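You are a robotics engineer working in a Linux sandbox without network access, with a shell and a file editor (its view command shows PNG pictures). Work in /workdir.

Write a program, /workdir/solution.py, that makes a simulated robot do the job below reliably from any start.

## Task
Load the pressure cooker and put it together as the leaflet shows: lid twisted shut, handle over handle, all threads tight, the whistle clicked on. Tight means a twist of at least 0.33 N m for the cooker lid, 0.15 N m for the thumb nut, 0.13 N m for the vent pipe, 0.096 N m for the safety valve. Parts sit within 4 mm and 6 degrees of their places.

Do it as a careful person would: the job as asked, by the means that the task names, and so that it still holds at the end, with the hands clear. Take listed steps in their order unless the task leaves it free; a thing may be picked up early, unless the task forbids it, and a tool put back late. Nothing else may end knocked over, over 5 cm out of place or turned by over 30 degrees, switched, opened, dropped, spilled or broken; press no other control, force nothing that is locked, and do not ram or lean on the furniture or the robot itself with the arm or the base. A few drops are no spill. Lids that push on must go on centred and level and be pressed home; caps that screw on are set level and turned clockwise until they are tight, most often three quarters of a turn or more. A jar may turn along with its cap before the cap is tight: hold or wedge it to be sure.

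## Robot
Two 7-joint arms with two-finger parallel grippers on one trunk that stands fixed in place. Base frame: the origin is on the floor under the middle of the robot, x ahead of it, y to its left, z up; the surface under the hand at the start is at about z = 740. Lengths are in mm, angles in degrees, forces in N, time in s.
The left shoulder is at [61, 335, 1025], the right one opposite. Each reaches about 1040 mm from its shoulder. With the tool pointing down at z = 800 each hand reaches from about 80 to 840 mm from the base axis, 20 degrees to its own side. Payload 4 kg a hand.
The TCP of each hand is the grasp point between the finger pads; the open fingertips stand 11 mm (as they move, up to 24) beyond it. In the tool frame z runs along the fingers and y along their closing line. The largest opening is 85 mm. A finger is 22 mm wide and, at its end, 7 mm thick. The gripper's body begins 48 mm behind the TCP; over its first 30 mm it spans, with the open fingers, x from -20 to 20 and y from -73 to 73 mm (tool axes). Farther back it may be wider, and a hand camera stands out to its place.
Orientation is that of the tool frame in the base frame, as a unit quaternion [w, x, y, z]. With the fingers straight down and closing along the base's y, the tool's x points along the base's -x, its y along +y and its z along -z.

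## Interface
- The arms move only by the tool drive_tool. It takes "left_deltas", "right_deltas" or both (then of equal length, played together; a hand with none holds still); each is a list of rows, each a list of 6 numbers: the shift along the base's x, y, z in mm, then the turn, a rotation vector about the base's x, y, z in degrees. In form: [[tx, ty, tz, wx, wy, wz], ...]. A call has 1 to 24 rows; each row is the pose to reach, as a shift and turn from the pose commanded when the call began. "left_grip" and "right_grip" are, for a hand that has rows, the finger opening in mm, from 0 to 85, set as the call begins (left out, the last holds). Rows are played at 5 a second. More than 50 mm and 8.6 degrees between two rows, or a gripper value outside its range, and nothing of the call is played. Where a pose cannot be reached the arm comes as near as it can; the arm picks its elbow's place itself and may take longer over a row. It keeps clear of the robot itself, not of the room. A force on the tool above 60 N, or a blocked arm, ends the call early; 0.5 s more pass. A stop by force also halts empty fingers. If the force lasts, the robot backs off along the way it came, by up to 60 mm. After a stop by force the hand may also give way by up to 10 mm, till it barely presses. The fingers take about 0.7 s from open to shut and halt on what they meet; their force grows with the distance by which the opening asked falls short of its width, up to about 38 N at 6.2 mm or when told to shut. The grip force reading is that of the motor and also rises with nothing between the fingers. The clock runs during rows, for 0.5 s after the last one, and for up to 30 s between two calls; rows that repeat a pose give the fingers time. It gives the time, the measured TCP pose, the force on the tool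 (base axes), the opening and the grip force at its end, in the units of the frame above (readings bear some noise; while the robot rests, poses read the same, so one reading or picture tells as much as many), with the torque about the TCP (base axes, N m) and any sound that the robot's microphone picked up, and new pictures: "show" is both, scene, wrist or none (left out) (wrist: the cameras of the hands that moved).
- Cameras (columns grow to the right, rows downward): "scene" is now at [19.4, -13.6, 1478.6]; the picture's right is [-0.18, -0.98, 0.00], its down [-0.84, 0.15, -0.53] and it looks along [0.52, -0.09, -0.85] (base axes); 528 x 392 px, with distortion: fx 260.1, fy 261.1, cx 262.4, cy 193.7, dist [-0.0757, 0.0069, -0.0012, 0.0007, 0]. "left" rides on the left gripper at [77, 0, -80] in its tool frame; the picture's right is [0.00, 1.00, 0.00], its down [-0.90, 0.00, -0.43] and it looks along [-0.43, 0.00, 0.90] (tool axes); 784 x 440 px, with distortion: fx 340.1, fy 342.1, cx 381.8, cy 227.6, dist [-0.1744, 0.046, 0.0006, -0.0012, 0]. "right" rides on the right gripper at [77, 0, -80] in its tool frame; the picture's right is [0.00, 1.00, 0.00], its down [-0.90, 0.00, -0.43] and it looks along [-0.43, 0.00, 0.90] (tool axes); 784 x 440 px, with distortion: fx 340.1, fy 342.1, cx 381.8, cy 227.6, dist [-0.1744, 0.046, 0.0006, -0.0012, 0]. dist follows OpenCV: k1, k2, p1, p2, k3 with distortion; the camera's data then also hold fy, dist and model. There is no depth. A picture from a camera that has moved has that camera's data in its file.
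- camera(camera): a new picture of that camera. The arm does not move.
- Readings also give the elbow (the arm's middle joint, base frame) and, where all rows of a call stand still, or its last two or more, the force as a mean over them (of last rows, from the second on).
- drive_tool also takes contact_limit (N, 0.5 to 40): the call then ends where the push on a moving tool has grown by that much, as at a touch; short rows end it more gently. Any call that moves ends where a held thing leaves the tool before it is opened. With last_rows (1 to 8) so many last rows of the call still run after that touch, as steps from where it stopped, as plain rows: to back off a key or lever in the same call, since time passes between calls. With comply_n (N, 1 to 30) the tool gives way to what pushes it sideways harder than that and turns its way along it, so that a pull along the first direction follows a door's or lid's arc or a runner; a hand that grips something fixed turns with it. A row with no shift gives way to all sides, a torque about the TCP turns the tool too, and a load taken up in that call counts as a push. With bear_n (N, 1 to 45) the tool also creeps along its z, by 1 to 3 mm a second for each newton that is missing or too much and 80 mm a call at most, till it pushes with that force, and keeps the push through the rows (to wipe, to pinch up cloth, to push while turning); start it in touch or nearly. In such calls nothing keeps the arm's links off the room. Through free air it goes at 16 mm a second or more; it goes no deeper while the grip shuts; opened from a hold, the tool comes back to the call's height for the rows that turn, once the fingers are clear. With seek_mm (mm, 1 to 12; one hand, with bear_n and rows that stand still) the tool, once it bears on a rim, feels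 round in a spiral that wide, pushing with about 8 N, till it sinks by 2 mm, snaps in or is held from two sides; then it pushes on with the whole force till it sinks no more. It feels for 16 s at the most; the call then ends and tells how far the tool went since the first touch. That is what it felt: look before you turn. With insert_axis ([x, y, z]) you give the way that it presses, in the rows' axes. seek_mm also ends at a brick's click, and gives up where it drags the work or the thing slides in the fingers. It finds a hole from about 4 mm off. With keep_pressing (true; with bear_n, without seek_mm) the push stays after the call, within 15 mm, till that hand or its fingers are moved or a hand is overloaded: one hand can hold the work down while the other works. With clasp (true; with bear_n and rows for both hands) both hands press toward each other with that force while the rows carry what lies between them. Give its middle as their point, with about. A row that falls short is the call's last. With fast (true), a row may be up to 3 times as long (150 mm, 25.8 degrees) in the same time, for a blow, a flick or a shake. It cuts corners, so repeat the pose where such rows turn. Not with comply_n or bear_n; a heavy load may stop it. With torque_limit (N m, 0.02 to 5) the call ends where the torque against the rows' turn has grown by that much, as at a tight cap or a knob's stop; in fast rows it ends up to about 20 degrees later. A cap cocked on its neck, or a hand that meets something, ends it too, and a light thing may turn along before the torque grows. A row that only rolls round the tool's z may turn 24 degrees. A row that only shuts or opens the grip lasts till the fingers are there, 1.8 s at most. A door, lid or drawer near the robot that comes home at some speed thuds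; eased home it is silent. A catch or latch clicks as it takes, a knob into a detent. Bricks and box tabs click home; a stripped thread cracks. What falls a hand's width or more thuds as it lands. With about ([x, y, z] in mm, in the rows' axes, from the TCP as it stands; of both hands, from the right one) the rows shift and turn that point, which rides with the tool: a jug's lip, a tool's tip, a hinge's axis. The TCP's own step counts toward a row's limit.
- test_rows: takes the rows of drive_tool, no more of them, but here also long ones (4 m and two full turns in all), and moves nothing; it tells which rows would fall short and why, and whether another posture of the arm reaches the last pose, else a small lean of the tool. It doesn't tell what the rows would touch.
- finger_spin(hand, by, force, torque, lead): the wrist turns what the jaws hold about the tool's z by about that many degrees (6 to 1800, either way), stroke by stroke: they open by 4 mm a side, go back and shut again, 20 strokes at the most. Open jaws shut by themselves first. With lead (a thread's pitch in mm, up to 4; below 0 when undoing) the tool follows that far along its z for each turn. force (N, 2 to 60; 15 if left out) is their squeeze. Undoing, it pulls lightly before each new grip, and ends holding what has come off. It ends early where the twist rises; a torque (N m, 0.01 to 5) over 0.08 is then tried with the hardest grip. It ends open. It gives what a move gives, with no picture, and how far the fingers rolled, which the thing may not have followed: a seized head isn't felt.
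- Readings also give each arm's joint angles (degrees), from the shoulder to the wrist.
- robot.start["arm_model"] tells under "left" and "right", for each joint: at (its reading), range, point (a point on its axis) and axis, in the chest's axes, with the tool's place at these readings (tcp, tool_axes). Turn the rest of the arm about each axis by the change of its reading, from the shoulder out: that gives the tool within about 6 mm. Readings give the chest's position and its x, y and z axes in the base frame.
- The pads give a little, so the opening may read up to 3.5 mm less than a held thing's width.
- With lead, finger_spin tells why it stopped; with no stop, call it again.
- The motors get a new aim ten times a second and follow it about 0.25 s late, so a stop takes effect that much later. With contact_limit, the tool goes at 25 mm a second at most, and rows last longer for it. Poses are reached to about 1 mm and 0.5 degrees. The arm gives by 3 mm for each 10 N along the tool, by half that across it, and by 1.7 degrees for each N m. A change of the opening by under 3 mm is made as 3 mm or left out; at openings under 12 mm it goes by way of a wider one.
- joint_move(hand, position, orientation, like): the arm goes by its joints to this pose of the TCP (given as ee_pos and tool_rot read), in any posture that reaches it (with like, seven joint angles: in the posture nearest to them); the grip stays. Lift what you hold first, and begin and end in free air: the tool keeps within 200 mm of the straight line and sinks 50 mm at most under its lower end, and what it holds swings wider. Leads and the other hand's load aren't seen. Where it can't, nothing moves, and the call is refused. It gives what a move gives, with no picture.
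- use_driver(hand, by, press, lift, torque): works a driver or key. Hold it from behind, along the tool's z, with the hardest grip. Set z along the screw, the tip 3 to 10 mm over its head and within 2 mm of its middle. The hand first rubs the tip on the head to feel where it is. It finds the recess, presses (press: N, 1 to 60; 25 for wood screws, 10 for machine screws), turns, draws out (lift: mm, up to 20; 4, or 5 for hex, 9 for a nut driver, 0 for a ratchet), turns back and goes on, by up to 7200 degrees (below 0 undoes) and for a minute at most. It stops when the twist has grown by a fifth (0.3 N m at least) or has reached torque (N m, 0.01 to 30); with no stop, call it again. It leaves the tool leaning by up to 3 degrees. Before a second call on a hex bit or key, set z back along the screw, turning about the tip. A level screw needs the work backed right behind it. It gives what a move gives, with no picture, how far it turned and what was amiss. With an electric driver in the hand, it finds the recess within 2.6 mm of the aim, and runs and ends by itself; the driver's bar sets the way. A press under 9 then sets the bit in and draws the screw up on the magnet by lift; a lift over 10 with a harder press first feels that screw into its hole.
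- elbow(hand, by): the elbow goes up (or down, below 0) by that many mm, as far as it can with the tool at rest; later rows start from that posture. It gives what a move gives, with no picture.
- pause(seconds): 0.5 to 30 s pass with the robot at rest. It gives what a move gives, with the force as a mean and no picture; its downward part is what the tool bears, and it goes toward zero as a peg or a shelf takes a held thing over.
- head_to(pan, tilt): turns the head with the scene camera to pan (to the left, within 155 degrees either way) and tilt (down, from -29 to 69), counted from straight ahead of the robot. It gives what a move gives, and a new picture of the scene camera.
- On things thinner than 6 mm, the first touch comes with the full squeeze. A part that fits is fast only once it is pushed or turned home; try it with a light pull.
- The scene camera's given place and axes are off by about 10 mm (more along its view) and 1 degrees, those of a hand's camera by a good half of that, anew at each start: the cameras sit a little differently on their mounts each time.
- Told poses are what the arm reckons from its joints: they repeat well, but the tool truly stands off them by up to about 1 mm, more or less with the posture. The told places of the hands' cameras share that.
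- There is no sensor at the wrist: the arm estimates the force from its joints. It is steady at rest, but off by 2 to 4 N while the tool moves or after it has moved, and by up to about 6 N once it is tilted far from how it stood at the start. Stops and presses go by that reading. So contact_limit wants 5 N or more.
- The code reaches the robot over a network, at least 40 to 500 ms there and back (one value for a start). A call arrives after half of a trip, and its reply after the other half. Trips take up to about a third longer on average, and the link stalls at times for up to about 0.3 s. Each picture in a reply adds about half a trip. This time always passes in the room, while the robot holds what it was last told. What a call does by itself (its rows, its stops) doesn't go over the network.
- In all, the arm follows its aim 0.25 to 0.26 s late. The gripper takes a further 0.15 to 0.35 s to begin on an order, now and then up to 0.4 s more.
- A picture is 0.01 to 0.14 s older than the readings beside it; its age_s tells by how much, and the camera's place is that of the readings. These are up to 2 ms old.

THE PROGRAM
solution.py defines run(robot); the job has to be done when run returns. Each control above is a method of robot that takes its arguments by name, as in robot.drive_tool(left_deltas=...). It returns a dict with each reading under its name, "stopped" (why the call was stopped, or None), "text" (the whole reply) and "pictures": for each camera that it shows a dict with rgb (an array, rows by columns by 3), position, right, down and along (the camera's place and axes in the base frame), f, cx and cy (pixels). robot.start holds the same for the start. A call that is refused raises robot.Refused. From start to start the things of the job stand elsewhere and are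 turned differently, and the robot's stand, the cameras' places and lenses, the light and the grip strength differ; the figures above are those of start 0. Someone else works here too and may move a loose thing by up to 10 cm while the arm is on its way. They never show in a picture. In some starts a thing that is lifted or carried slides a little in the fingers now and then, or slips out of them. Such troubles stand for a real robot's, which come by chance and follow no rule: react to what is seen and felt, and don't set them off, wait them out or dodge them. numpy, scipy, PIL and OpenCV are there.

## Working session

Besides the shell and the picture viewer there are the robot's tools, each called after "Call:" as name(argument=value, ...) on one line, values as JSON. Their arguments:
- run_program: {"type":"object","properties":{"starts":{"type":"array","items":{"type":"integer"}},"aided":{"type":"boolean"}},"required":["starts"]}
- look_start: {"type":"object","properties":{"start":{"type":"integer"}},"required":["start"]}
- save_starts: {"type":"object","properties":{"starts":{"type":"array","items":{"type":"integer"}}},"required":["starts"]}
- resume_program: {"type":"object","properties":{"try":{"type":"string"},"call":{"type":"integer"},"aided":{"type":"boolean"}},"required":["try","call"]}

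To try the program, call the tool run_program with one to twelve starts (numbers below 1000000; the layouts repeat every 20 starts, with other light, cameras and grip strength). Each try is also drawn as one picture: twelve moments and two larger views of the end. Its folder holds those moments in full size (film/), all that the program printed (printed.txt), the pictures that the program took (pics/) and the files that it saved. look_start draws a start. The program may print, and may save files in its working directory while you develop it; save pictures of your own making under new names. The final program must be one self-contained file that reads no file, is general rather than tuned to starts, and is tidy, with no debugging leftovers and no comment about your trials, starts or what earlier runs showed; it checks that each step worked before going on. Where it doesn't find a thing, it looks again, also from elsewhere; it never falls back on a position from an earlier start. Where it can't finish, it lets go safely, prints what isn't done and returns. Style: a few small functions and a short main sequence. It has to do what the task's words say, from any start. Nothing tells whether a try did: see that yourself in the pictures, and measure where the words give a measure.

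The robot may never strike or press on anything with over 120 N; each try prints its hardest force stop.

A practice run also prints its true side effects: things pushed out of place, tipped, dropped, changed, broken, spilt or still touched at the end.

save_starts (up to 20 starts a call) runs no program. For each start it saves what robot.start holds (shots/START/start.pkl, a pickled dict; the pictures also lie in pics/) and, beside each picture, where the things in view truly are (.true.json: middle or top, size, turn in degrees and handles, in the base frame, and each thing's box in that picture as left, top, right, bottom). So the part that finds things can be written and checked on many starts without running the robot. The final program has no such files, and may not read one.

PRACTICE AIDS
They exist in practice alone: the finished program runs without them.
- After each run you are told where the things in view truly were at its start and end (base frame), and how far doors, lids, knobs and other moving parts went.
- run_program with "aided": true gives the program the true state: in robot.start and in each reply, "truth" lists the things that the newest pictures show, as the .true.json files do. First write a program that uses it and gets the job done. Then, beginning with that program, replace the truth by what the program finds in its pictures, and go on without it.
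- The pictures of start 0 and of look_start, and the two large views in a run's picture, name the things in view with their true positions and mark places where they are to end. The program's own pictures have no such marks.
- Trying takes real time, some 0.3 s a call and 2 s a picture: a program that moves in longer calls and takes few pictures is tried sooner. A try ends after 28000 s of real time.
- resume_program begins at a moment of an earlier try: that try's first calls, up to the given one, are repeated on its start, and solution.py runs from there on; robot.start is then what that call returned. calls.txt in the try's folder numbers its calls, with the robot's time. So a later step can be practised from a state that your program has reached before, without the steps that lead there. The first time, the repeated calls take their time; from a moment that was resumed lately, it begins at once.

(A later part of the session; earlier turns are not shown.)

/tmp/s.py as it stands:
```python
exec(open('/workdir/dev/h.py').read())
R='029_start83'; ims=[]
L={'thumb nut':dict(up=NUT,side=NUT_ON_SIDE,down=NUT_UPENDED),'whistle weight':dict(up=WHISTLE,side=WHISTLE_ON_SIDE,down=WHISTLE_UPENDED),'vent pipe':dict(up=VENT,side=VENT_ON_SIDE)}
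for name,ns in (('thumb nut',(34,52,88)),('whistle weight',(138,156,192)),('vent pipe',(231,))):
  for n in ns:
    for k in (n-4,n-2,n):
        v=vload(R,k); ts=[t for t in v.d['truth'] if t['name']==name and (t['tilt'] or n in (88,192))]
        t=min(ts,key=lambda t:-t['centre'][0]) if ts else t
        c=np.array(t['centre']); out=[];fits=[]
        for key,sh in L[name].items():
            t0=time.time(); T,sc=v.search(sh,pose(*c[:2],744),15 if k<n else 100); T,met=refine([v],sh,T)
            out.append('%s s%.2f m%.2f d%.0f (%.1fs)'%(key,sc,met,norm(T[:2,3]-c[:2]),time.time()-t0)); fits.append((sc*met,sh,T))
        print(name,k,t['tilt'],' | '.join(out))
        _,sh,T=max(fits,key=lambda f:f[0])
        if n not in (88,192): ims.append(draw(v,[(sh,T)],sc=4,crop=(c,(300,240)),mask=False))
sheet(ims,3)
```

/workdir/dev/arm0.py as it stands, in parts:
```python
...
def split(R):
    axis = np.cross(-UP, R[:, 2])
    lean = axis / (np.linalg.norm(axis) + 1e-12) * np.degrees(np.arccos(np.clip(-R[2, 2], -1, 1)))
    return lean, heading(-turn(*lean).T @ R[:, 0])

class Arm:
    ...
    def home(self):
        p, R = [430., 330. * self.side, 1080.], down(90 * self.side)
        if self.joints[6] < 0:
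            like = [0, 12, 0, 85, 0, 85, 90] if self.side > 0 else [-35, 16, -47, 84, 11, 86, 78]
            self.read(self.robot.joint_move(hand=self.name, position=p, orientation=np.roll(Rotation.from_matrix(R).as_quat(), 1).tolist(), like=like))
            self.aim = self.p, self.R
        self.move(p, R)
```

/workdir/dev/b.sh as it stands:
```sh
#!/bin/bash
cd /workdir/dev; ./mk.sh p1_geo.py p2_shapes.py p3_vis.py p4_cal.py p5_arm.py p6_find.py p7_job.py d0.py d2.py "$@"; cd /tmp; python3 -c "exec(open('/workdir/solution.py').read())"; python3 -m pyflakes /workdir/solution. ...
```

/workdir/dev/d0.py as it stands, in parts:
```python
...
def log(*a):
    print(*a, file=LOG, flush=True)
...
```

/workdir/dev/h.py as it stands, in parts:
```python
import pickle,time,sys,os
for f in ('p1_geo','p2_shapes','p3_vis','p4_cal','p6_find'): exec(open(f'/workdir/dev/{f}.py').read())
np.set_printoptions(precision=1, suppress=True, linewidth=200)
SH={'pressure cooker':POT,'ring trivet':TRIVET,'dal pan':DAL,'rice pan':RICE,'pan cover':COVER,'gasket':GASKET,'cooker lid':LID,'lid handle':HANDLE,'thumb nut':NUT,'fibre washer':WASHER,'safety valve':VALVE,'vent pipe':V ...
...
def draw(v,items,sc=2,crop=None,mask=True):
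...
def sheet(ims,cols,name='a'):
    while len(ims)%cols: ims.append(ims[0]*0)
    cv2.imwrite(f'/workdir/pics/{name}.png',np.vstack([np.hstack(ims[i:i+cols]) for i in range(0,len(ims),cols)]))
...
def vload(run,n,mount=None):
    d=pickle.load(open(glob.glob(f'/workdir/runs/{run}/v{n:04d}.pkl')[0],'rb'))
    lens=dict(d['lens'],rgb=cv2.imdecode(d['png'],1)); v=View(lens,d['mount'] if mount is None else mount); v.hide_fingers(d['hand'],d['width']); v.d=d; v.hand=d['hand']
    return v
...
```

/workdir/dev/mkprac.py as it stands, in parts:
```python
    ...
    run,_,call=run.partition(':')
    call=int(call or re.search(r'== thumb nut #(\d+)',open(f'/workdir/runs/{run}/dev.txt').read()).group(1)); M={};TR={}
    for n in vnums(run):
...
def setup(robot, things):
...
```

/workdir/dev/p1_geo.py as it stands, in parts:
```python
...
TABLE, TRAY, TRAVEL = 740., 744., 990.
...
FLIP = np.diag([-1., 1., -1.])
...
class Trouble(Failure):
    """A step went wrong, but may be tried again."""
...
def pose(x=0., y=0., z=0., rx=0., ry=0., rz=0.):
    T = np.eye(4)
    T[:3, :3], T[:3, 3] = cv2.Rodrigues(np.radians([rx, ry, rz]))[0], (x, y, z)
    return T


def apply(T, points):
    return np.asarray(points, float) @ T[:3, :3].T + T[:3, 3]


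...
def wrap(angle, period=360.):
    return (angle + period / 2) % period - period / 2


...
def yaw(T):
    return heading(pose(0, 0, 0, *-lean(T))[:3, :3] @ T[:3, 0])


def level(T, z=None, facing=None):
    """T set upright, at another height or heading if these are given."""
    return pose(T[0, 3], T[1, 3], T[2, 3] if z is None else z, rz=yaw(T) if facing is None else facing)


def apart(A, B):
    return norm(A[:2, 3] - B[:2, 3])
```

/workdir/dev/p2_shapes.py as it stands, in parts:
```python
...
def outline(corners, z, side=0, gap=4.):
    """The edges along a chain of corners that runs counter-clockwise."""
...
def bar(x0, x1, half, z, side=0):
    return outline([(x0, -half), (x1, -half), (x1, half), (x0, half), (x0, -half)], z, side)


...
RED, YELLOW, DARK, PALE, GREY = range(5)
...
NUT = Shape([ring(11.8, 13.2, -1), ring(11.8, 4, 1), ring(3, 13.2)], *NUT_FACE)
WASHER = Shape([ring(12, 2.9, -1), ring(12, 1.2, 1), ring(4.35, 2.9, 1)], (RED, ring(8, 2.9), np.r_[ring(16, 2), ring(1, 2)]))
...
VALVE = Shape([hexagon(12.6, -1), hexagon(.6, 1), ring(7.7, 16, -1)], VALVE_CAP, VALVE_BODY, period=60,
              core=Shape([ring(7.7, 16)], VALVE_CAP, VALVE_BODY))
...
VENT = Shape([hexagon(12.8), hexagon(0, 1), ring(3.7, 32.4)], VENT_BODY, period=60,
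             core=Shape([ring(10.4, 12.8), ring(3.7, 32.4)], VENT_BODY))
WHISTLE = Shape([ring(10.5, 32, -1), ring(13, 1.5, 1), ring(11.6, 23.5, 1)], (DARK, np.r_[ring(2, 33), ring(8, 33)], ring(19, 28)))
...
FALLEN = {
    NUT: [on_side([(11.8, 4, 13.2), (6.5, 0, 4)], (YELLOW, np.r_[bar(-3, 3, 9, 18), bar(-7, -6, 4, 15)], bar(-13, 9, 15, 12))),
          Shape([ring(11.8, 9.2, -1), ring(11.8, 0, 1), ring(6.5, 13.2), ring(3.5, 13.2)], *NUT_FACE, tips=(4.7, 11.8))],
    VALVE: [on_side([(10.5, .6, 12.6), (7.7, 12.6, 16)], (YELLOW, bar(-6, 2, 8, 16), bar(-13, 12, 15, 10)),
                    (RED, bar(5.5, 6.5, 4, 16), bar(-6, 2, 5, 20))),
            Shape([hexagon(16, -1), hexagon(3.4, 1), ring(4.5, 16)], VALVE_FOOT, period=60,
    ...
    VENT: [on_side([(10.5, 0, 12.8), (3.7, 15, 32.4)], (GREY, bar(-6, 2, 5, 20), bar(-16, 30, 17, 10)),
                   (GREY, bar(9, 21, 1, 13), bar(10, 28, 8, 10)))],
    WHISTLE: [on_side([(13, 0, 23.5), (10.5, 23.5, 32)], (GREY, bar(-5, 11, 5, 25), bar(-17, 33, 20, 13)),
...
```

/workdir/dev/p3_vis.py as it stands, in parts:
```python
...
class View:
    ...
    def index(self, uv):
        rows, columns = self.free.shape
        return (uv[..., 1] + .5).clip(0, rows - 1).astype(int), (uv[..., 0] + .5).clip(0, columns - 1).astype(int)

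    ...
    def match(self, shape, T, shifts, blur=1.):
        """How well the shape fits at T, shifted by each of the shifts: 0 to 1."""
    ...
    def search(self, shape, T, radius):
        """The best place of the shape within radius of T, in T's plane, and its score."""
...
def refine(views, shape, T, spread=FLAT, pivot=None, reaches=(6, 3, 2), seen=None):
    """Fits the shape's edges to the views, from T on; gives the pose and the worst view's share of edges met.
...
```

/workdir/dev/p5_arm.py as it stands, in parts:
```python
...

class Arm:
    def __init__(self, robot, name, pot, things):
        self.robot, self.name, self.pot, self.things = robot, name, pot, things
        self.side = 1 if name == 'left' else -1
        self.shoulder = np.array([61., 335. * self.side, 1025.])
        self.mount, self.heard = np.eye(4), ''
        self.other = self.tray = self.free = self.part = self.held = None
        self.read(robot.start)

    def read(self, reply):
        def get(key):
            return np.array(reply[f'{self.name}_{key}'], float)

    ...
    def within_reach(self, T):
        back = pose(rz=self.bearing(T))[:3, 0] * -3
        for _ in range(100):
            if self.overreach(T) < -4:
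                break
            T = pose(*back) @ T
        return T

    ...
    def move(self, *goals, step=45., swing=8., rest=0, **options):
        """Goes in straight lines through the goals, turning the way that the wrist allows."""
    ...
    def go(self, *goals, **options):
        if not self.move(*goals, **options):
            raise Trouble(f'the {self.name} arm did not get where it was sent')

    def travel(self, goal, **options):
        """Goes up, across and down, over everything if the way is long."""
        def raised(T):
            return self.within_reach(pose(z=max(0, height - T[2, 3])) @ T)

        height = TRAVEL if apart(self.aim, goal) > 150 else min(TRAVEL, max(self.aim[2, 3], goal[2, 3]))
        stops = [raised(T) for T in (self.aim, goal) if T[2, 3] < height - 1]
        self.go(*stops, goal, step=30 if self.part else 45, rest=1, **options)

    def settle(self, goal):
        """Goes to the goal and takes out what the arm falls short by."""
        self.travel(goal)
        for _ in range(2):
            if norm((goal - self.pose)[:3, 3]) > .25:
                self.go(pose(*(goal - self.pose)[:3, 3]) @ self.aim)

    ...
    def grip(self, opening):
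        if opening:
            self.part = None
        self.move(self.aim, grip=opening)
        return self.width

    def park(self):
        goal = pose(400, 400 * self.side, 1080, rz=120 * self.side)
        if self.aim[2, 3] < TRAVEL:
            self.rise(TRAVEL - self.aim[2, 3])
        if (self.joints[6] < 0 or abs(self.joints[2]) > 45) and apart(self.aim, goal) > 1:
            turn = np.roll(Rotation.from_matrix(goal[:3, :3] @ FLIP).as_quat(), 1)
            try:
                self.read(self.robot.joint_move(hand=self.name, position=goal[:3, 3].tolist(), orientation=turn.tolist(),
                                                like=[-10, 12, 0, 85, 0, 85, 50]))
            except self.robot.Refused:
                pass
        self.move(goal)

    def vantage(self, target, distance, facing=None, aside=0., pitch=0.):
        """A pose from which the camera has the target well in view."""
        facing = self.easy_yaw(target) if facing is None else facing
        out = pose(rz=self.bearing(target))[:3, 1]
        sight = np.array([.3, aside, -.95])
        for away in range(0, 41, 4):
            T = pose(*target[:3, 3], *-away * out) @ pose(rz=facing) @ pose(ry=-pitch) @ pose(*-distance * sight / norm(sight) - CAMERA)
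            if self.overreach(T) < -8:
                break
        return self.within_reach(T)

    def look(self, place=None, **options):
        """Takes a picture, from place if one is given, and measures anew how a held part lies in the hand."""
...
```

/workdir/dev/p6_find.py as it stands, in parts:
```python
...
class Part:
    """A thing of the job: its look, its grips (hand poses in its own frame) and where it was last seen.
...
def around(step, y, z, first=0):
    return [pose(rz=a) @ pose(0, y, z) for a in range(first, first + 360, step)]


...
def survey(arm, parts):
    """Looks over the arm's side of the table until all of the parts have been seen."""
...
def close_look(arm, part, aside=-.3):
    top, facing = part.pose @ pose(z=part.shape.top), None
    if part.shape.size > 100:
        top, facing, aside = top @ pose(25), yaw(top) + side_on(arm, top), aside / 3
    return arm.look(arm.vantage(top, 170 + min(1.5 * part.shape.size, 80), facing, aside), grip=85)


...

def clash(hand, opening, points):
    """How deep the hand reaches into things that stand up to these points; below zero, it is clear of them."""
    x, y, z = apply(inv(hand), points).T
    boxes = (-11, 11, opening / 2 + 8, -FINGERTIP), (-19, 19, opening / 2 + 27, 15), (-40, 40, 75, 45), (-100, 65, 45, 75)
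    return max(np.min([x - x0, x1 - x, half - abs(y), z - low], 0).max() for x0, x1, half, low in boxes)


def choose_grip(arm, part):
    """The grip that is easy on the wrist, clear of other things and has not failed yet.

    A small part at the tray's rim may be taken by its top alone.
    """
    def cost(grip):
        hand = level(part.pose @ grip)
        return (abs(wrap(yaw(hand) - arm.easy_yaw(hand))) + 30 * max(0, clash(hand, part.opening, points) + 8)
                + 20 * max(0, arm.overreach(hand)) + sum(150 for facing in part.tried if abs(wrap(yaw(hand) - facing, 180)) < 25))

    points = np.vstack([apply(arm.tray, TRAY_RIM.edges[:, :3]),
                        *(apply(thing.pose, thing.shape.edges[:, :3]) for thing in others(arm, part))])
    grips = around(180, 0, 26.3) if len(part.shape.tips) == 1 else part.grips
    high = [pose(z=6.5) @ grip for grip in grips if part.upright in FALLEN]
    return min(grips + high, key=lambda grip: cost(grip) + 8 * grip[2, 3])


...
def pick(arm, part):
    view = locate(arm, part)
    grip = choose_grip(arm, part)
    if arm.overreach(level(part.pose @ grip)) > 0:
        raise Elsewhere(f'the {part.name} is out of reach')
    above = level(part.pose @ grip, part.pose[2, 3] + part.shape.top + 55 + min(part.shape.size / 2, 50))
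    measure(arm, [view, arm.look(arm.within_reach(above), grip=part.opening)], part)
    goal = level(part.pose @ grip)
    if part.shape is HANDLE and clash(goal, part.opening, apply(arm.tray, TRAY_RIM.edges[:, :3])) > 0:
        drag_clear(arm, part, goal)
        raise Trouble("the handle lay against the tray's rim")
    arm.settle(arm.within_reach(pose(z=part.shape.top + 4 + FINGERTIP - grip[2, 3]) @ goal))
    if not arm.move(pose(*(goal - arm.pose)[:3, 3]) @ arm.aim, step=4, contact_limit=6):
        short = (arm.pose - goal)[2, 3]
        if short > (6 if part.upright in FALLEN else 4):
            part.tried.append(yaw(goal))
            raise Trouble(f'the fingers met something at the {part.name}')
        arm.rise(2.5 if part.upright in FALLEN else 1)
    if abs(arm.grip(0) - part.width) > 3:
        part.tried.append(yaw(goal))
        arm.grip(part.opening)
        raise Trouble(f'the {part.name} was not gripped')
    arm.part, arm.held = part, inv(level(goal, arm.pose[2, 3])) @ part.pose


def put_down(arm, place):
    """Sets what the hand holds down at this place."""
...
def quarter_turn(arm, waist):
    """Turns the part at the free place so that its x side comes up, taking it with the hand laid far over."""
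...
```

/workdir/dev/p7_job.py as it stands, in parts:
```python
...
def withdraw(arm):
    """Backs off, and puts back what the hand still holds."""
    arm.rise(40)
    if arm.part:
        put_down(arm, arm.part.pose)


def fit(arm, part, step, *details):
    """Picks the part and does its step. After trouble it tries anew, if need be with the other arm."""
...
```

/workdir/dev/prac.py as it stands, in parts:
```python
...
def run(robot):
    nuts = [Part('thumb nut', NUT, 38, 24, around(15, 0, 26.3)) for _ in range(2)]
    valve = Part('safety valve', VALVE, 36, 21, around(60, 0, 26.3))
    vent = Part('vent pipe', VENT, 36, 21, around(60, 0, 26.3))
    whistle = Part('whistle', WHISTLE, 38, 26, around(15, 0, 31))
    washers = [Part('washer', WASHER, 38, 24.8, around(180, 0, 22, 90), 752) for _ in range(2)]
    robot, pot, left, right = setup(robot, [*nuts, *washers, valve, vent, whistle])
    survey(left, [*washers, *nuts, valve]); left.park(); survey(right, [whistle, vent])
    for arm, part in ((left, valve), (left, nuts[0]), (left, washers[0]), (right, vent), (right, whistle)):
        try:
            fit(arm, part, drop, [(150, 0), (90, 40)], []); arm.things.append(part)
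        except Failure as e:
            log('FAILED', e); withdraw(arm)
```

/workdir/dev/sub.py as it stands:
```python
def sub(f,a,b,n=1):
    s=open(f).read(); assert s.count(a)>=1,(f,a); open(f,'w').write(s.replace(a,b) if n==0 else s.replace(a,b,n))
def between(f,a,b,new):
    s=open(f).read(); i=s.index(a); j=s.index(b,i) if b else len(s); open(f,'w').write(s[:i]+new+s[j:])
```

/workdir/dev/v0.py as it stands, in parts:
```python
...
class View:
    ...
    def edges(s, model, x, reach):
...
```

```bash
cd /workdir/dev; cat > /tmp/ed5.py <<'E'
from sub import *
between('p5_arm.py','    def park','    def vantage','''    def park(self):
        """Goes out of the way, and back to an easy posture."""
        goal = pose(400, 400 * self.side, 1080, rz=120 * self.side)
        if apart(self.aim, goal) < 3 and abs((self.aim - goal)[2, 3]) < 3:
            return
        if self.aim[2, 3] < TRAVEL:
            self.move(self.within_reach(level(self.aim, TRAVEL)), step=25)
        if self.joints[6] < 0 or abs(self.joints[2]) > 45 or not self.move(goal):
            turn = np.roll(Rotation.from_matrix(goal[:3, :3] @ FLIP).as_quat(), 1)
            with suppress(self.robot.Refused):
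                self.read(self.robot.joint_move(hand=self.name, position=goal[:3, 3].tolist(), orientation=turn.tolist(),
                                                like=[-10, 12, 0, 85, 0, 85, 50]))
            self.move(goal)

''')
sub('p7_job.py',"""                withdraw(arm)
            if attempt or""","""                withdraw(arm)
                arm.park()
            if attempt or""")
sub('p6_find.py',"""    high = [pose(z=6.5) @ grip for grip in grips if part.upright in FALLEN]
    return min(grips + high, key=lambda grip: cost(grip) + 8 * grip[2, 3])
""","""    spare = around(15, 0, 22) if part.shape is WASHER else [pose(z=6.5) @ grip for grip in grips if part.upright in FALLEN]
    usual, unusual = min(grips, key=cost), min(spare or grips, key=cost)
    return usual if cost(usual) < cost(unusual) + (130 if part.shape is WASHER else 50) else unusual
""")
sub('p6_find.py',"A small part at the tray's rim may be taken by its top alone.","Where something is in the way, a washer is taken from another side, and another small part by its top alone.")
E
PYTHONPATH=. python3 /tmp/ed5.py
cat > x2.py <<'E'
def drop(arm, part, plan, home):
    if not home: home.append(part.pose)
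    if plan:
        what = plan.pop(0)
        if isinstance(what, tuple):
            put_down(arm, arm.free @ pose(rz=yaw(arm.held) - wrap(yaw(arm.held), part.shape.period or 1)))
            for h in what: quarter_turn(arm, h)
        else:
            arm.travel(arm.within_reach(level(arm.aim, 744 + 26 + what) @ pose(rx=12)))
            arm.grip(50); arm.move(arm.aim, rest=3)
        log('DROPPED', part.name, what); raise Trouble('dropped')
    put_down(arm, home[0]); log('DONE', part.name)

def run(robot):
    nuts = [Part('thumb nut', NUT, 38, 24, around(15, 0, 26.3)) for _ in range(2)]
    valve = Part('safety valve', VALVE, 36, 21, around(60, 0, 26.3))
    vent = Part('vent pipe', VENT, 36, 21, around(60, 0, 26.3))
    whistle = Part('whistle', WHISTLE, 38, 26, around(15, 0, 31))
    washers = [Part('washer', WASHER, 38, 24.8, around(180, 0, 22, 90), 752) for _ in range(2)]
    robot, pot, left, right = setup(robot, [*nuts, *washers, valve, vent, whistle])
    survey(left, [*washers, *nuts, valve]); left.park(); survey(right, [whistle, vent])
    for arm, part, plan in ((left, valve, [(8.5,), (8.5, 10), 180]), (left, nuts[0], [(8.5, 12), 200, 120]), (left, washers[0], [150]), (right, whistle, [(8.5, 13), 200]), (right, vent, [200])):
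        try:
            fit(arm, part, drop, plan, []); arm.things.append(part)
        except Failure as e:
            log('FAILED', e); withdraw(arm)
E
python3 mkprac.py x2.py 028_start69 028_start70 028_start61; ./b.sh prac.py
```

```text
028_start69 215 369.6
028_start70 228 353.7
028_start61 232 400.8
```

Call:
resume_program(try="028_start69", call=215, aided=true)

```text
start 69: the program ran to its end; ended at 1595 s after 671 calls; force stops 1, the hardest at 75 N; side effects: none; picture: runs/032_start69/film.png
truly, at the start (base frame, mm): pressure cooker middle [589.0, 100.0, 805.0], turned -98.0 degrees; ring trivet middle [496.0, -103.0, 752.0], turned -89.0 degrees; dal pan middle [657.0, -128.0, 765.0], turned -89.0 degrees; rice pan middle [505.0, -261.0, 765.0], turned -89.0 degrees; pan cover middle [504.0, 329.0, 757.0], turned -88.0 degrees; gasket middle [657.0, -128.0, 755.0], turned -89.0 degrees; lid handle middle [658.0, 295.0, 758.0], turned -88.0 degrees; fibre washer middle [466.0, 531.0, 753.0], turned -88.0 degrees; fibre washer middle [468.0, 479.0, 753.0], turned -88.0 degrees; cooker lid middle [654.0, 447.0, 770.0], turned -178.0 degrees; thumb nut middle [519.0, 529.0, 750.0], turned -88.0 degrees; thumb nut middle [521.0, 477.0, 750.0], turned -88.0 degrees; vent pipe middle [710.0, -285.0, 760.0], turned -89.0 degrees; safety valve middle [502.0, 424.0, 752.0], turned 173.0 degrees; whistle weight middle [635.0, -286.0, 761.0], turned -89.0 degrees; cooker pans tray middle [593.0, -181.0, 746.0], turned -89.0 degrees
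truly, at the end (base frame, mm): pressure cooker middle [586.0, 99.0, 805.0], turned -110.0 degrees; lid handle middle [644.0, 156.0, 895.0], turned -71.0 degrees; fibre washer middle [475.0, 530.0, 753.0], turned -94.0 degrees; fibre washer middle [455.0, 452.0, 745.0], turned -112.0 degrees; cooker lid middle [552.0, 124.0, 884.0], turned -71.0 degrees; thumb nut middle [528.0, 524.0, 750.0], turned -94.0 degrees; thumb nut middle [524.0, 472.0, 750.0], turned 0.0 degrees; vent pipe middle [713.0, -366.0, 748.0], turned -60.0 degrees; safety valve middle [501.0, 421.0, 752.0], turned 108.0 degrees; whistle weight middle [634.0, -286.0, 761.0], turned -60.0 degrees; cooker lid tray middle [592.0, 402.0, 746.0], turned -94.0 degrees
dropped
dropped
dropped
dropped
dropped
dropped
dropped
dropped
dropped
dropped
the vent pipe is not to be seen
the vent pipe was not gripped
the vent pipe is not where it was
the left arm did not get where it was sent
the vent pipe is not where it was
the vent pipe is not where it was
the vent pipe is not where it was
```

Call:
resume_program(try="028_start70", call=228, aided=true)

```text
start 70: the program ran to its end; ended at 1601 s after 757 calls; force stops 0; side effects: pc vent on the floor; picture: runs/033_start70/film.png
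truly, at the start (base frame, mm): pressure cooker middle [632.0, 143.0, 805.0], turned -86.0 degrees; ring trivet middle [502.0, -108.0, 752.0], turned -95.0 degrees; dal pan middle [659.0, -149.0, 765.0], turned -95.0 degrees; rice pan middle [493.0, -265.0, 765.0], turned -95.0 degrees; pan cover middle [501.0, 344.0, 757.0], turned -94.0 degrees; gasket middle [659.0, -149.0, 755.0], turned -95.0 degrees; lid handle middle [651.0, 297.0, 758.0], turned -94.0 degrees; fibre washer middle [482.0, 549.0, 753.0], turned -94.0 degrees; fibre washer middle [478.0, 497.0, 753.0], turned -94.0 degrees; cooker lid middle [661.0, 448.0, 770.0], turned 176.0 degrees; thumb nut middle [534.0, 542.0, 750.0], turned -94.0 degrees; thumb nut middle [531.0, 491.0, 750.0], turned -94.0 degrees; vent pipe middle [695.0, -311.0, 760.0], turned -95.0 degrees; safety valve middle [538.0, 426.0, 752.0], turned -44.0 degrees; whistle weight middle [620.0, -304.0, 761.0], turned -95.0 degrees; cooker pans tray middle [590.0, -196.0, 746.0], turned -95.0 degrees
truly, at the end (base frame, mm): pressure cooker middle [611.0, 119.0, 805.0], turned -94.0 degrees; lid handle middle [674.0, 117.0, 894.0], turned -93.0 degrees; fibre washer middle [483.0, 548.0, 753.0], turned -177.0 degrees; fibre washer middle [479.0, 497.0, 753.0], turned -94.0 degrees; cooker lid middle [575.0, 122.0, 883.0], turned -93.0 degrees; thumb nut middle [535.0, 542.0, 750.0], turned -94.0 degrees; thumb nut middle [534.0, 483.0, 750.0], turned -51.0 degrees; safety valve middle [538.0, 427.0, 752.0], turned 77.0 degrees; whistle weight middle [605.0, -303.0, 761.0], turned 49.0 degrees; cooker pans tray middle [576.0, -195.0, 746.0], turned -97.0 degrees; cooker lid tray middle [599.0, 420.0, 746.0], turned -94.0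 degrees
dropped
dropped
dropped
the safety valve is not where it was
dropped
dropped
dropped
dropped
dropped
dropped
dropped
the vent pipe was not gripped
the vent pipe is not to be seen
the vent pipe is not to be seen
the vent pipe is not where it was
the vent pipe was not gripped
the vent pipe was not gripped
the vent pipe was not gripped
```

```bash
cd /workdir/runs; for r in 032_start69 033_start70; do echo "--- $r"; grep -v '!locate\|^  locate\|^  lower\|^  quarter\|thud\|^  measure\|^  picked\|!pick' $r/dev.txt | cut -c1-165; done
```

```text
--- 032_start69
== safety valve #5 t380
DROPPED safety valve (8.5,)
  lies 39 safety valve side [659.4 467.9 744.0] y-70.1 t0.0 (90, [659.0, 466.0, 754.0])
  lies 67 safety valve up [654.1 464.9 744.0] y19.5 t0.0 (0, [654.0, 465.0, 752.0])
DROPPED safety valve (8.5, 10)
  lies 110 safety valve upended [652.7 464.8 744.0] y13.0 t0.0 (180, [654.0, 464.0, 752.0])
  lies 148 safety valve up [654.4 463.2 744.0] y-3.5 t0.0 (0, [654.0, 463.0, 752.0])
DROPPED safety valve 180
  spot 165 safety valve 15 None
  spot 165 safety valve 140 [611.0 331.5 744.0] y18.0 t0.0 err [-1.   2.5 -2. ] tt90
  lies 167 safety valve side [613.1 328.7 744.0] y-80.5 t0.0 (90, [612.0, 329.0, 754.0])
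  lies 195 safety valve up [655.6 465.1 744.0] y12.7 t0.0 (0, [655.0, 465.0, 752.0])
DONE safety valve
== thumb nut #207 t740
DROPPED thumb nut (8.5, 12)
  lies 250 thumb nut upended [655.2 465.6 744.0] y-0.0 t0.0 (180, [655.0, 465.0, 750.0])
  lies 288 thumb nut up [654.1 464.1 744.0] y-0.0 t0.0 (0, [654.0, 464.0, 750.0])
DROPPED thumb nut 200
  spot 305 thumb nut 15 None
  spot 305 thumb nut 140 [659.2 427.2 744.0] y-0.0 t0.0 err [ 0.2  0.2 -0. ] tt180
  lies 307 thumb nut upended [659.2 427.2 744.0] y-0.0 t0.0 (180, [659.0, 427.0, 750.0])
  lies 345 thumb nut up [655.1 465.0 744.0] y-0.0 t0.0 (0, [655.0, 465.0, 750.0])
DROPPED thumb nut 120
  spot 363 thumb nut 15 None
  spot 363 thumb nut 140 [711.3 434.3 744.0] y-0.0 t0.0 err [ 0.3  0.3 -0. ]
  lies 365 thumb nut up [711.3 434.1 744.0] y-0.0 t0.0 (0, [711.0, 434.0, 750.0])
DONE thumb nut
== washer #377 t1030
DROPPED washer 150
  spot 398 washer 15 None
  spot 398 washer 140 [552.1 468.9 752.0] y0.0 t0.0 err [ 0.1 -0.1  8. ] tt180
DONE washer
== whistle #412 t1086
DROPPED whistle (8.5, 13)
  lies 459 whistle upended [495.2 -103.0 744.0] y-0.0 t0.0 (180, [497.0, -102.0, 761.0])
  lies 497 whistle up [495.3 -102.7 744.0] y0.0 t0.0 (0, [496.0, -102.0, 761.0])
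DROPPED whistle 200
  spot 515 whistle 15 None
  spot 515 whistle 140 [451.0 -7.3 744.0] y0.0 t0.0 err [ 2.  -3.3  4. ]
  lies 517 whistle up [448.7 -3.8 744.0] y-0.0 t0.0 (0, [449.0, -4.0, 757.0])
DONE whistle
== vent pipe #530 t1295
DROPPED vent pipe 200
  spot 550 vent pipe 15 None
  spot 550 vent pipe 140 [758.8 -155.7 744.0] y108.3 t0.0 err [ 45.8 210.3  12. ] tt106
  spot 552 vent pipe 15 None
  spot 552 vent pipe 140 [762.0 -276.5 744.0] y-103.0 t0.0 err [49.  89.5 12. ] tt106
  spot 554 vent pipe 15 None
  spot 554 vent pipe 140 [635.9 -217.3 744.0] y151.5 t0.0 err [-77.1 148.7  12. ] tt106
  spot 558 vent pipe 15 None
  spot 558 vent pipe 140 [758.8 -267.8 744.0] y-102.3 t0.0 err [45.8 98.2 12. ] tt106
  spot 562 vent pipe 15 None
  spot 562 vent pipe 140 [430.9 -153.0 744.0] y83.8 t0.0 err [-282.1  213.    12. ] tt106
  spot 566 vent pipe 15 None
  spot 566 vent pipe 140 [575.1 -335.3 744.0] y7.6 t0.0 err [-137.9   30.7   12. ] tt106
  spot 577 vent pipe 140 [473.0 494.1 744.0] y86.6 t0.0 err [-240.   860.1   12. ] tt106
  lies 579 vent pipe side [474.1 498.3 744.0] y84.2 t0.0 (106, [713.0, -366.0, 748.0])
  spot 596 vent pipe 140 [532.6 519.5 744.0] y-23.0 t0.0 err [-180.4  885.5   12. ] tt106
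  spot 598 vent pipe 140 [478.9 496.1 744.0] y83.4 t0.0 err [-234.1  862.1   12. ] tt106
  spot 600 vent pipe 140 [479.5 493.3 744.0] y79.6 t0.0 err [-233.5  859.3   12. ] tt106
  spot 604 vent pipe 140 [478.5 497.8 744.0] y81.4 t0.0 err [-234.5  863.8   12. ] tt106
  spot 608 vent pipe 140 [581.6 354.6 744.0] y119.1 t0.0 err [-131.4  720.6   12. ] tt106
  lies 612 vent pipe side [602.3 291.9 744.0] y-92.9 t0.0 (106, [713.0, -366.0, 748.0])
  !measure #614: the vent pipe is not where it was
  spot 622 vent pipe 140 [529.7 249.1 744.0] y161.9 t0.0 err [-183.3  615.1   12. ] tt106
  lies 624 vent pipe side [534.5 261.6 744.0] y165.6 t0.0 (106, [713.0, -366.0, 748.0])
  #625 drive_tool: stops so far: 1, the hardest at 75 N | stopped in row 4 (left hand): the force on the tool passed its limit at 75 N (the readings are from after t
  #626 drive_tool: stops so far: 1, the hardest at 75 N
  #627 drive_tool: stops so far: 1, the hardest at 75 N
  #628 drive_tool: stops so far: 1, the hardest at 75 N
  #629 drive_tool: stops so far: 1, the hardest at 75 N
  #631 drive_tool: stops so far: 1, the hardest at 75 N
  spot 632 vent pipe 15 None
  spot 632 vent pipe 140 [429.9 339.6 744.0] y85.0 t0.0 err [-283.1  705.6   12. ] tt106
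  #633 drive_tool: stops so far: 1, the hardest at 75 N
  spot 634 vent pipe 140 [522.7 257.0 744.0] y173.9 t0.0 err [-190.3  623.    12. ] tt106
  #635 drive_tool: stops so far: 1, the hardest at 75 N
  spot 636 vent pipe 140 [429.1 330.5 744.0] y84.8 t0.0 err [-283.9  696.5   12. ] tt106
  #637 drive_tool: stops so far: 1, the hardest at 75 N
  #639 drive_tool: stops so far: 1, the hardest at 75 N
  lies 640 vent pipe side [472.1 514.2 744.0] y-96.6 t0.0 (106, [713.0, -366.0, 748.0])
  #641 drive_tool: stops so far: 1, the hardest at 75 N
  !measure #642: the vent pipe is not where it was
  #643 drive_tool: stops so far: 1, the hardest at 75 N
  #644 drive_tool: stops so far: 1, the hardest at 75 N
  #645 joint_move: stops so far: 1, the hardest at 75 N
  #646 drive_tool: stops so far: 1, the hardest at 75 N
  #647 drive_tool: stops so far: 1, the hardest at 75 N
  #649 drive_tool: stops so far: 1, the hardest at 75 N
  lies 650 vent pipe side [481.3 510.6 744.0] y-92.0 t0.0 (106, [713.0, -366.0, 748.0])
  #651 drive_tool: stops so far: 1, the hardest at 75 N
  !measure #652: the vent pipe is not where it was
  #653 drive_tool: stops so far: 1, the hardest at 75 N
  #654 drive_tool: stops so far: 1, the hardest at 75 N
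  #655 joint_move: stops so far: 1, the hardest at 75 N
  #656 drive_tool: stops so far: 1, the hardest at 75 N
  #657 drive_tool: stops so far: 1, the hardest at 75 N
  #659 drive_tool: stops so far: 1, the hardest at 75 N
  spot 660 vent pipe 140 [478.6 494.1 744.0] y76.9 t0.0 err [-234.4  860.1   12. ] tt106
  #661 drive_tool: stops so far: 1, the hardest at 75 N
  spot 662 vent pipe 140 [435.1 455.4 744.0] y81.7 t0.0 err [-277.9  821.4   12. ] tt106
  #663 drive_tool: stops so far: 1, the hardest at 75 N
  spot 664 vent pipe 140 [505.1 556.3 744.0] y173.9 t0.0 err [-207.9  922.3   12. ] tt106
  #665 drive_tool: stops so far: 1, the hardest at 75 N
  #667 drive_tool: stops so far: 1, the hardest at 75 N
  lies 668 vent pipe side [472.4 514.2 744.0] y-96.2 t0.0 (106, [713.0, -366.0, 748.0])
  #669 drive_tool: stops so far: 1, the hardest at 75 N
  !measure #670: the vent pipe is not where it was
FAILED the vent pipe could not be put in place
  #671 drive_tool: stops so far: 1, the hardest at 75 N
--- 033_start70
== safety valve #5 t364
DROPPED safety valve (8.5,)
  lies 39 safety valve side [658.1 463.6 744.0] y-70.7 t0.0 (90, [657.0, 463.0, 754.0])
  lies 67 safety valve up [663.0 464.5 744.0] y18.9 t0.0 (0, [662.0, 465.0, 752.0])
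DROPPED safety valve (8.5, 10)
  lies 110 safety valve upended [663.1 465.2 744.0] y18.4 t0.0 (180, [663.0, 466.0, 752.0])
  lies 148 safety valve up [663.4 463.3 744.0] y-10.6 t0.0 (0, [663.0, 463.0, 752.0])
DROPPED safety valve 180
  spot 164 safety valve 15 None
  spot 164 safety valve 140 [655.7 352.3 744.0] y92.2 t0.0 err [ 0.7 -1.7 -2. ] tt90
  lies 166 safety valve side [656.4 352.1 744.0] y94.3 t0.0 (90, [655.0, 354.0, 754.0])
  !measure #168: the safety valve is not where it was
  lies 175 safety valve side [656.1 352.9 744.0] y88.1 t0.0 (90, [655.0, 354.0, 754.0])
  lies 202 safety valve up [664.2 465.0 744.0] y19.6 t0.0 (0, [663.0, 466.0, 752.0])
DONE safety valve
== thumb nut #214 t706
DROPPED thumb nut (8.5, 12)
  lies 258 thumb nut upended [663.9 464.7 744.0] y-0.0 t0.0 (180, [663.0, 465.0, 750.0])
  lies 294 thumb nut up [662.7 464.7 744.0] y-0.0 t0.0 (0, [662.0, 465.0, 750.0])
DROPPED thumb nut 200
  spot 311 thumb nut 15 None
  spot 311 thumb nut 140 None
  lies 315 thumb nut side [695.5 647.8 744.0] y42.5 t0.0 (90, [693.0, 646.0, 752.0])
  lies 342 thumb nut up [663.8 464.6 744.0] y-0.0 t0.0 (0, [663.0, 465.0, 750.0])
DROPPED thumb nut 120
  spot 361 thumb nut 15 None
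  spot 361 thumb nut 140 [749.9 446.6 744.0] y-1.7 t0.0 err [ 2.9 -0.4 -6. ] tt90
  lies 363 thumb nut side [749.6 446.8 744.0] y-3.2 t0.0 (90, [747.0, 447.0, 756.0])
  lies 390 thumb nut up [663.5 464.3 744.0] y-0.0 t0.0 (0, [663.0, 465.0, 750.0])
DONE thumb nut
== washer #401 t1007
DROPPED washer 150
  spot 422 washer 15 None
  spot 422 washer 140 [549.4 510.1 752.0] y-0.0 t0.0 err [ 0.4 -0.9  8. ]
DONE washer
== whistle #436 t1059
DROPPED whistle (8.5, 13)
  lies 484 whistle upended [501.0 -107.9 744.0] y-0.0 t0.0 (180, [502.0, -108.0, 761.0])
  lies 522 whistle up [502.0 -107.0 744.0] y0.0 t0.0 (0, [503.0, -108.0, 761.0])
DROPPED whistle 200
  spot 539 whistle 15 None
  spot 539 whistle 140 [453.9 -98.7 744.0] y-0.0 t0.0 err [-0.1  1.3 -0.5] tt180
  lies 541 whistle upended [453.0 -98.9 744.0] y-0.0 t0.0 (180, [454.0, -100.0, 761.0])
  lies 579 whistle up [502.4 -107.3 744.0] y0.0 t0.0 (0, [503.0, -108.0, 761.0])
DONE whistle
== vent pipe #591 t1316
DROPPED vent pipe 200
  spot 610 vent pipe 15 None
  spot 610 vent pipe 140 [648.8 -356.8 744.0] y164.5 t0.0 err [-326.2 1061.2  750. ] tt90
  spot 612 vent pipe 140 [747.5 -264.7 744.0] y-97.4 t0.0 err [-227.5 1153.3  750. ] tt90
  spot 614 vent pipe 140 [626.0 -201.6 744.0] y128.2 t0.0 err [-349.  1216.4  750. ] tt90
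  spot 618 vent pipe 140 [613.7 -352.6 744.0] y153.3 t0.0 err [-361.3 1065.4  750. ] tt90
  spot 622 vent pipe 140 [421.5 -258.8 744.0] y76.3 t0.0 err [-553.5 1159.2  750. ] tt90
  lies 626 vent pipe side [427.5 -173.3 744.0] y82.3 t0.0 (90, [975.0, -1418.0, 10.0])
  spot 641 vent pipe 140 [432.9 -73.5 744.0] y63.9 t0.0 err [-542.1 1344.5  750. ] tt90
  spot 643 vent pipe 140 [511.2 -30.8 744.0] y-25.5 t0.0 err [-463.8 1387.2  750. ] tt90
  spot 645 vent pipe 140 [620.9 -44.5 744.0] y-19.0 t0.0 err [-354.1 1373.5  750. ] tt90
  spot 649 vent pipe 140 [425.7 -115.1 744.0] y76.0 t0.0 err [-549.3 1302.9  750. ] tt90
  spot 653 vent pipe 15 None
  spot 653 vent pipe 140 [671.8 -357.5 744.0] y1.6 t0.0 err [-303.2 1060.5  750. ] tt90
  spot 657 vent pipe 140 [740.2 -315.1 744.0] y-111.4 t0.0 err [-234.8 1102.9  750. ] tt90
  spot 667 vent pipe 140 [442.7 487.4 744.0] y80.9 t0.0 err [-532.3 1905.4  750. ] tt90
  spot 669 vent pipe 140 [438.9 452.0 744.0] y76.8 t0.0 err [-536.1 1870.   750. ] tt90
  spot 671 vent pipe 140 [446.6 541.1 744.0] y-85.9 t0.0 err [-528.4 1959.1  750. ] tt90
  spot 675 vent pipe 140 [440.2 501.8 744.0] y-81.9 t0.0 err [-534.8 1919.8  750. ] tt90
  spot 679 vent pipe 140 [445.8 532.8 744.0] y81.0 t0.0 err [-529.2 1950.8  750. ] tt90
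  spot 683 vent pipe 15 None
  spot 683 vent pipe 140 [436.0 387.7 744.0] y80.8 t0.0 err [-539.  1805.7  750. ] tt90
  spot 693 vent pipe 140 [640.2 -358.1 744.0] y163.1 t0.0 err [-334.8 1059.9  750. ] tt90
  spot 695 vent pipe 140 [733.8 -336.4 744.0] y87.4 t0.0 err [-241.2 1081.6  750. ] tt90
  spot 697 vent pipe 140 [634.2 -358.3 744.0] y162.9 t0.0 err [-340.8 1059.7  750. ] tt90
  lies 701 vent pipe side [425.6 -114.5 744.0] y76.9 t0.0 (90, [975.0, -1418.0, 10.0])
  !measure #703: the vent pipe is not where it was
  spot 710 vent pipe 140 [417.5 -246.1 744.0] y78.1 t0.0 err [-557.5 1171.9  750. ] tt90
  lies 712 vent pipe side [413.7 -254.5 744.0] y82.0 t0.0 (90, [975.0, -1418.0, 10.0])
  spot 727 vent pipe 140 [426.4 -133.8 744.0] y75.7 t0.0 err [-548.6 1284.2  750. ] tt90
  lies 729 vent pipe side [422.7 -121.3 744.0] y76.1 t0.0 (90, [975.0, -1418.0, 10.0])
  spot 744 vent pipe 140 [409.4 -252.6 744.0] y89.0 t0.0 err [-565.6 1165.4  750. ] tt90
  spot 746 vent pipe 140 [404.6 -269.7 744.0] y-84.0 t0.0 err [-570.4 1148.3  750. ] tt90
  lies 748 vent pipe side [407.4 -277.0 744.0] y76.7 t0.0 (90, [975.0, -1418.0, 10.0])
FAILED the vent pipe could not be put in place
```

```bash
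cd /workdir/dev; cat > /tmp/s5.py <<'E'
exec(open('/workdir/dev/h.py').read())
ims=[]; S=FALLEN[VENT][0]
for R,n,xy in (('032_start69',550,(713,-366)),('032_start69',552,(713,-366)),('032_start69',566,(713,-366)),('032_start69',579,(474,498)),('032_start69',624,(534,261)),('032_start69',640,(472,514)),('033_start70',626,(427,-173)),('033_start70',712,(413,-254)),('031_start64',355,(448,-277))):
    v=vload(R,n); T,sc=v.search(S,pose(*xy,744),15); T,met=refine([v],S,T); print(R,n,'%.2f %.2f'%(sc,met))
    ims.append(draw(v,[(S,T)],sc=3,crop=(np.array([*xy,750.]),(300,240)),mask=False))
sheet(ims,3)
import re
# raw scores of true fallen parts
TN={'whistle':'whistle weight'}
for R in ('031_start64','032_start69','033_start70'):
    for l in open(f'/workdir/runs/{R}/dev.txt'):
        m=re.match(r'  (lies|spot) (\d+) ([a-z ]+?) (side|140) \[(.*?)\].*(\(90|tt90)',l)
        if m and 'vent' not in l:
            v=vload(R,int(m.group(2))); S=FALLEN[SH[TN.get(m.group(3),m.group(3))]][0]; xy=list(map(float,m.group(5).split()))
            T,sc=v.search(S,pose(*xy),8); print(R[-2:],m.group(2),m.group(3),m.group(4),'%.2f %.2f'%(sc,refine([v],S,T)[1]))
E
python3 /tmp/s5.py
```

```text
032_start69 550 0.16 0.68
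032_start69 552 0.22 0.41
032_start69 566 0.09 0.61
032_start69 579 0.32 0.43
032_start69 624 0.49 0.38
032_start69 640 0.36 0.39
033_start70 626 0.57 0.44
033_start70 712 0.55 0.53
031_start64 355 0.67 0.61
64 88 thumb nut 140 0.70 0.80
64 90 thumb nut side 0.69 0.84
64 147 thumb nut side 0.65 0.47
64 429 whistle side 0.54 0.64
69 39 safety valve side 0.52 0.74
69 165 safety valve 140 0.43 0.53
69 167 safety valve side 0.37 0.54
70 39 safety valve side 0.50 0.79
70 164 safety valve 140 0.49 0.69
70 166 safety valve side 0.47 0.75
70 175 safety valve side 0.53 0.61
70 315 thumb nut side 0.53 0.49
70 361 thumb nut 140 0.34 0.53
70 363 thumb nut side 0.61 0.56
```

View /workdir/pics/a.png

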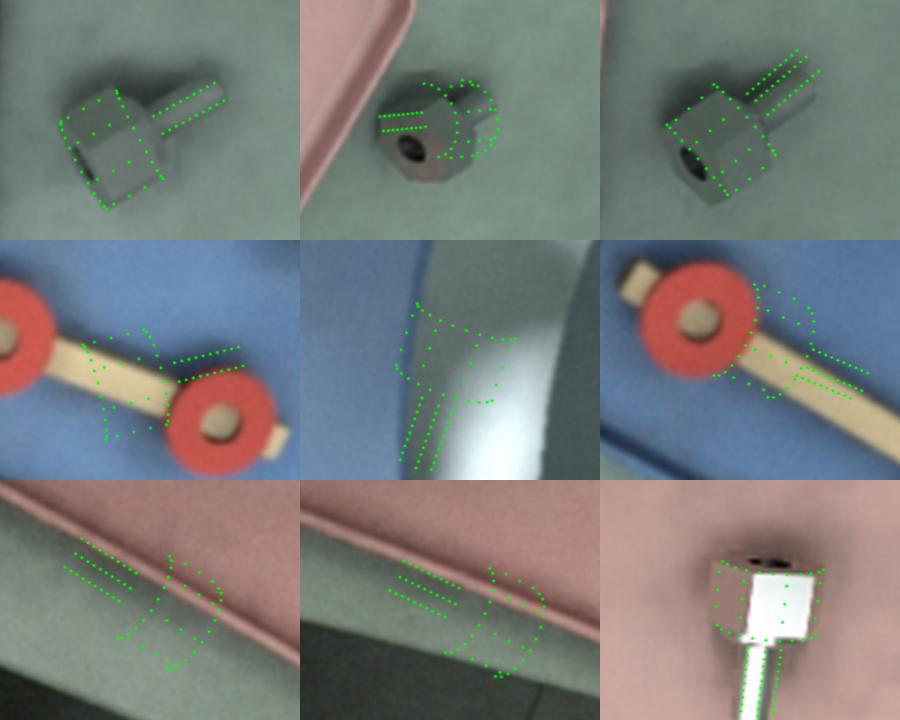

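```bash
cd /workdir/dev; cat > /tmp/ed6.py <<'E'
from sub import *
sub('p2_shapes.py',"""                   (GREY, bar(9, 21, 1, 13), bar(10, 28, 8, 10)))],""","""                   *((GREY, bar(9, 21, 1, 13), outline([(10, y), (28, y)], 10)) for y in (-8, 8)))],""")
s=open('p6_find.py').read(); i=s.index('def clash'); j=s.index('def choose_grip'); clash=s[i:j]; open('p6_find.py','w').write(s[:i]+s[j:])
sub('p5_arm.py','class Arm:',clash+'class Arm:')
between('p5_arm.py','    def travel','    def settle','''    def fouls(self, T, opening=85, margin=8):
        """Whether the hand would come too near the pot at T."""
        return self.pot.pose is not None and clash(T, opening, apply(self.pot.pose, self.pot.shape.edges[:, :3])) > -margin

    def travel(self, goal, **options):
        """Goes up, across and down; over everything if the way is long or leads past the pot."""
        def raised(T):
            return self.within_reach(pose(z=max(0, height - T[2, 3])) @ T)

        height, way = min(TRAVEL, max(self.aim[2, 3], goal[2, 3])), apart(self.aim, goal)
        if way > 150 or (way > 20 and not self.part and any(self.fouls(level(T, height), margin=25) for T in (self.aim, goal))):
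            height = TRAVEL
        stops = [raised(T) for T in (self.aim, goal) if T[2, 3] < height - 1]
        self.go(*stops, goal, step=30 if self.part else 45, rest=1, **options)

''')
sub('p6_find.py',"""    return arm.look(arm.vantage(top, 170 + min(1.5 * part.shape.size, 80), facing, aside), grip=85)""",
"""    places = [arm.vantage(top, more + 170 + min(1.5 * part.shape.size, 80), facing, aside) for more in (0, 50, 100, 150)]
    return arm.look(next((place for place in places if not arm.fouls(place)), places[-1]), grip=85)""")
sub('p6_find.py',"""    above = level(""","""    if part.looks and arm.fouls(level(part.pose @ grip), part.opening, -5):
        raise Trouble(f'the {part.name} lies too near the pot')
    above = level(""")
E
PYTHONPATH=. python3 /tmp/ed6.py; sed -i "s/'p4_cal','p6_find'/'p4_cal','p5_arm','p6_find'/" h.py; python3 /tmp/s5.py | head -9; sed -i "s/side=NUT_ON_SIDE,down=NUT_UPENDED//; s/side=WHISTLE_ON_SIDE,down=WHISTLE_UPENDED//; s/VENT_ON_SIDE/FALLEN[VENT][0]/" /tmp/s.py; python3 /tmp/s.py | tail -3; ./b.sh
```

```text
032_start69 550 0.09 0.68
032_start69 552 0.14 0.33
032_start69 566 0.05 0.61
032_start69 579 0.29 0.43
032_start69 624 0.19 0.58
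032_start69 640 0.29 0.33
033_start70 626 0.29 0.50
033_start70 712 0.25 0.52
031_start64 355 0.67 0.61
vent pipe 227 90 up s0.42 m0.43 d14 (0.0s) | side s0.68 m0.59 d8 (0.1s)
vent pipe 229 90 up s0.43 m0.57 d7 (0.0s) | side s0.71 m0.72 d9 (0.1s)
vent pipe 231 90 up s0.62 m0.66 d44 (0.1s) | side s0.61 m0.70 d9 (0.3s)
```

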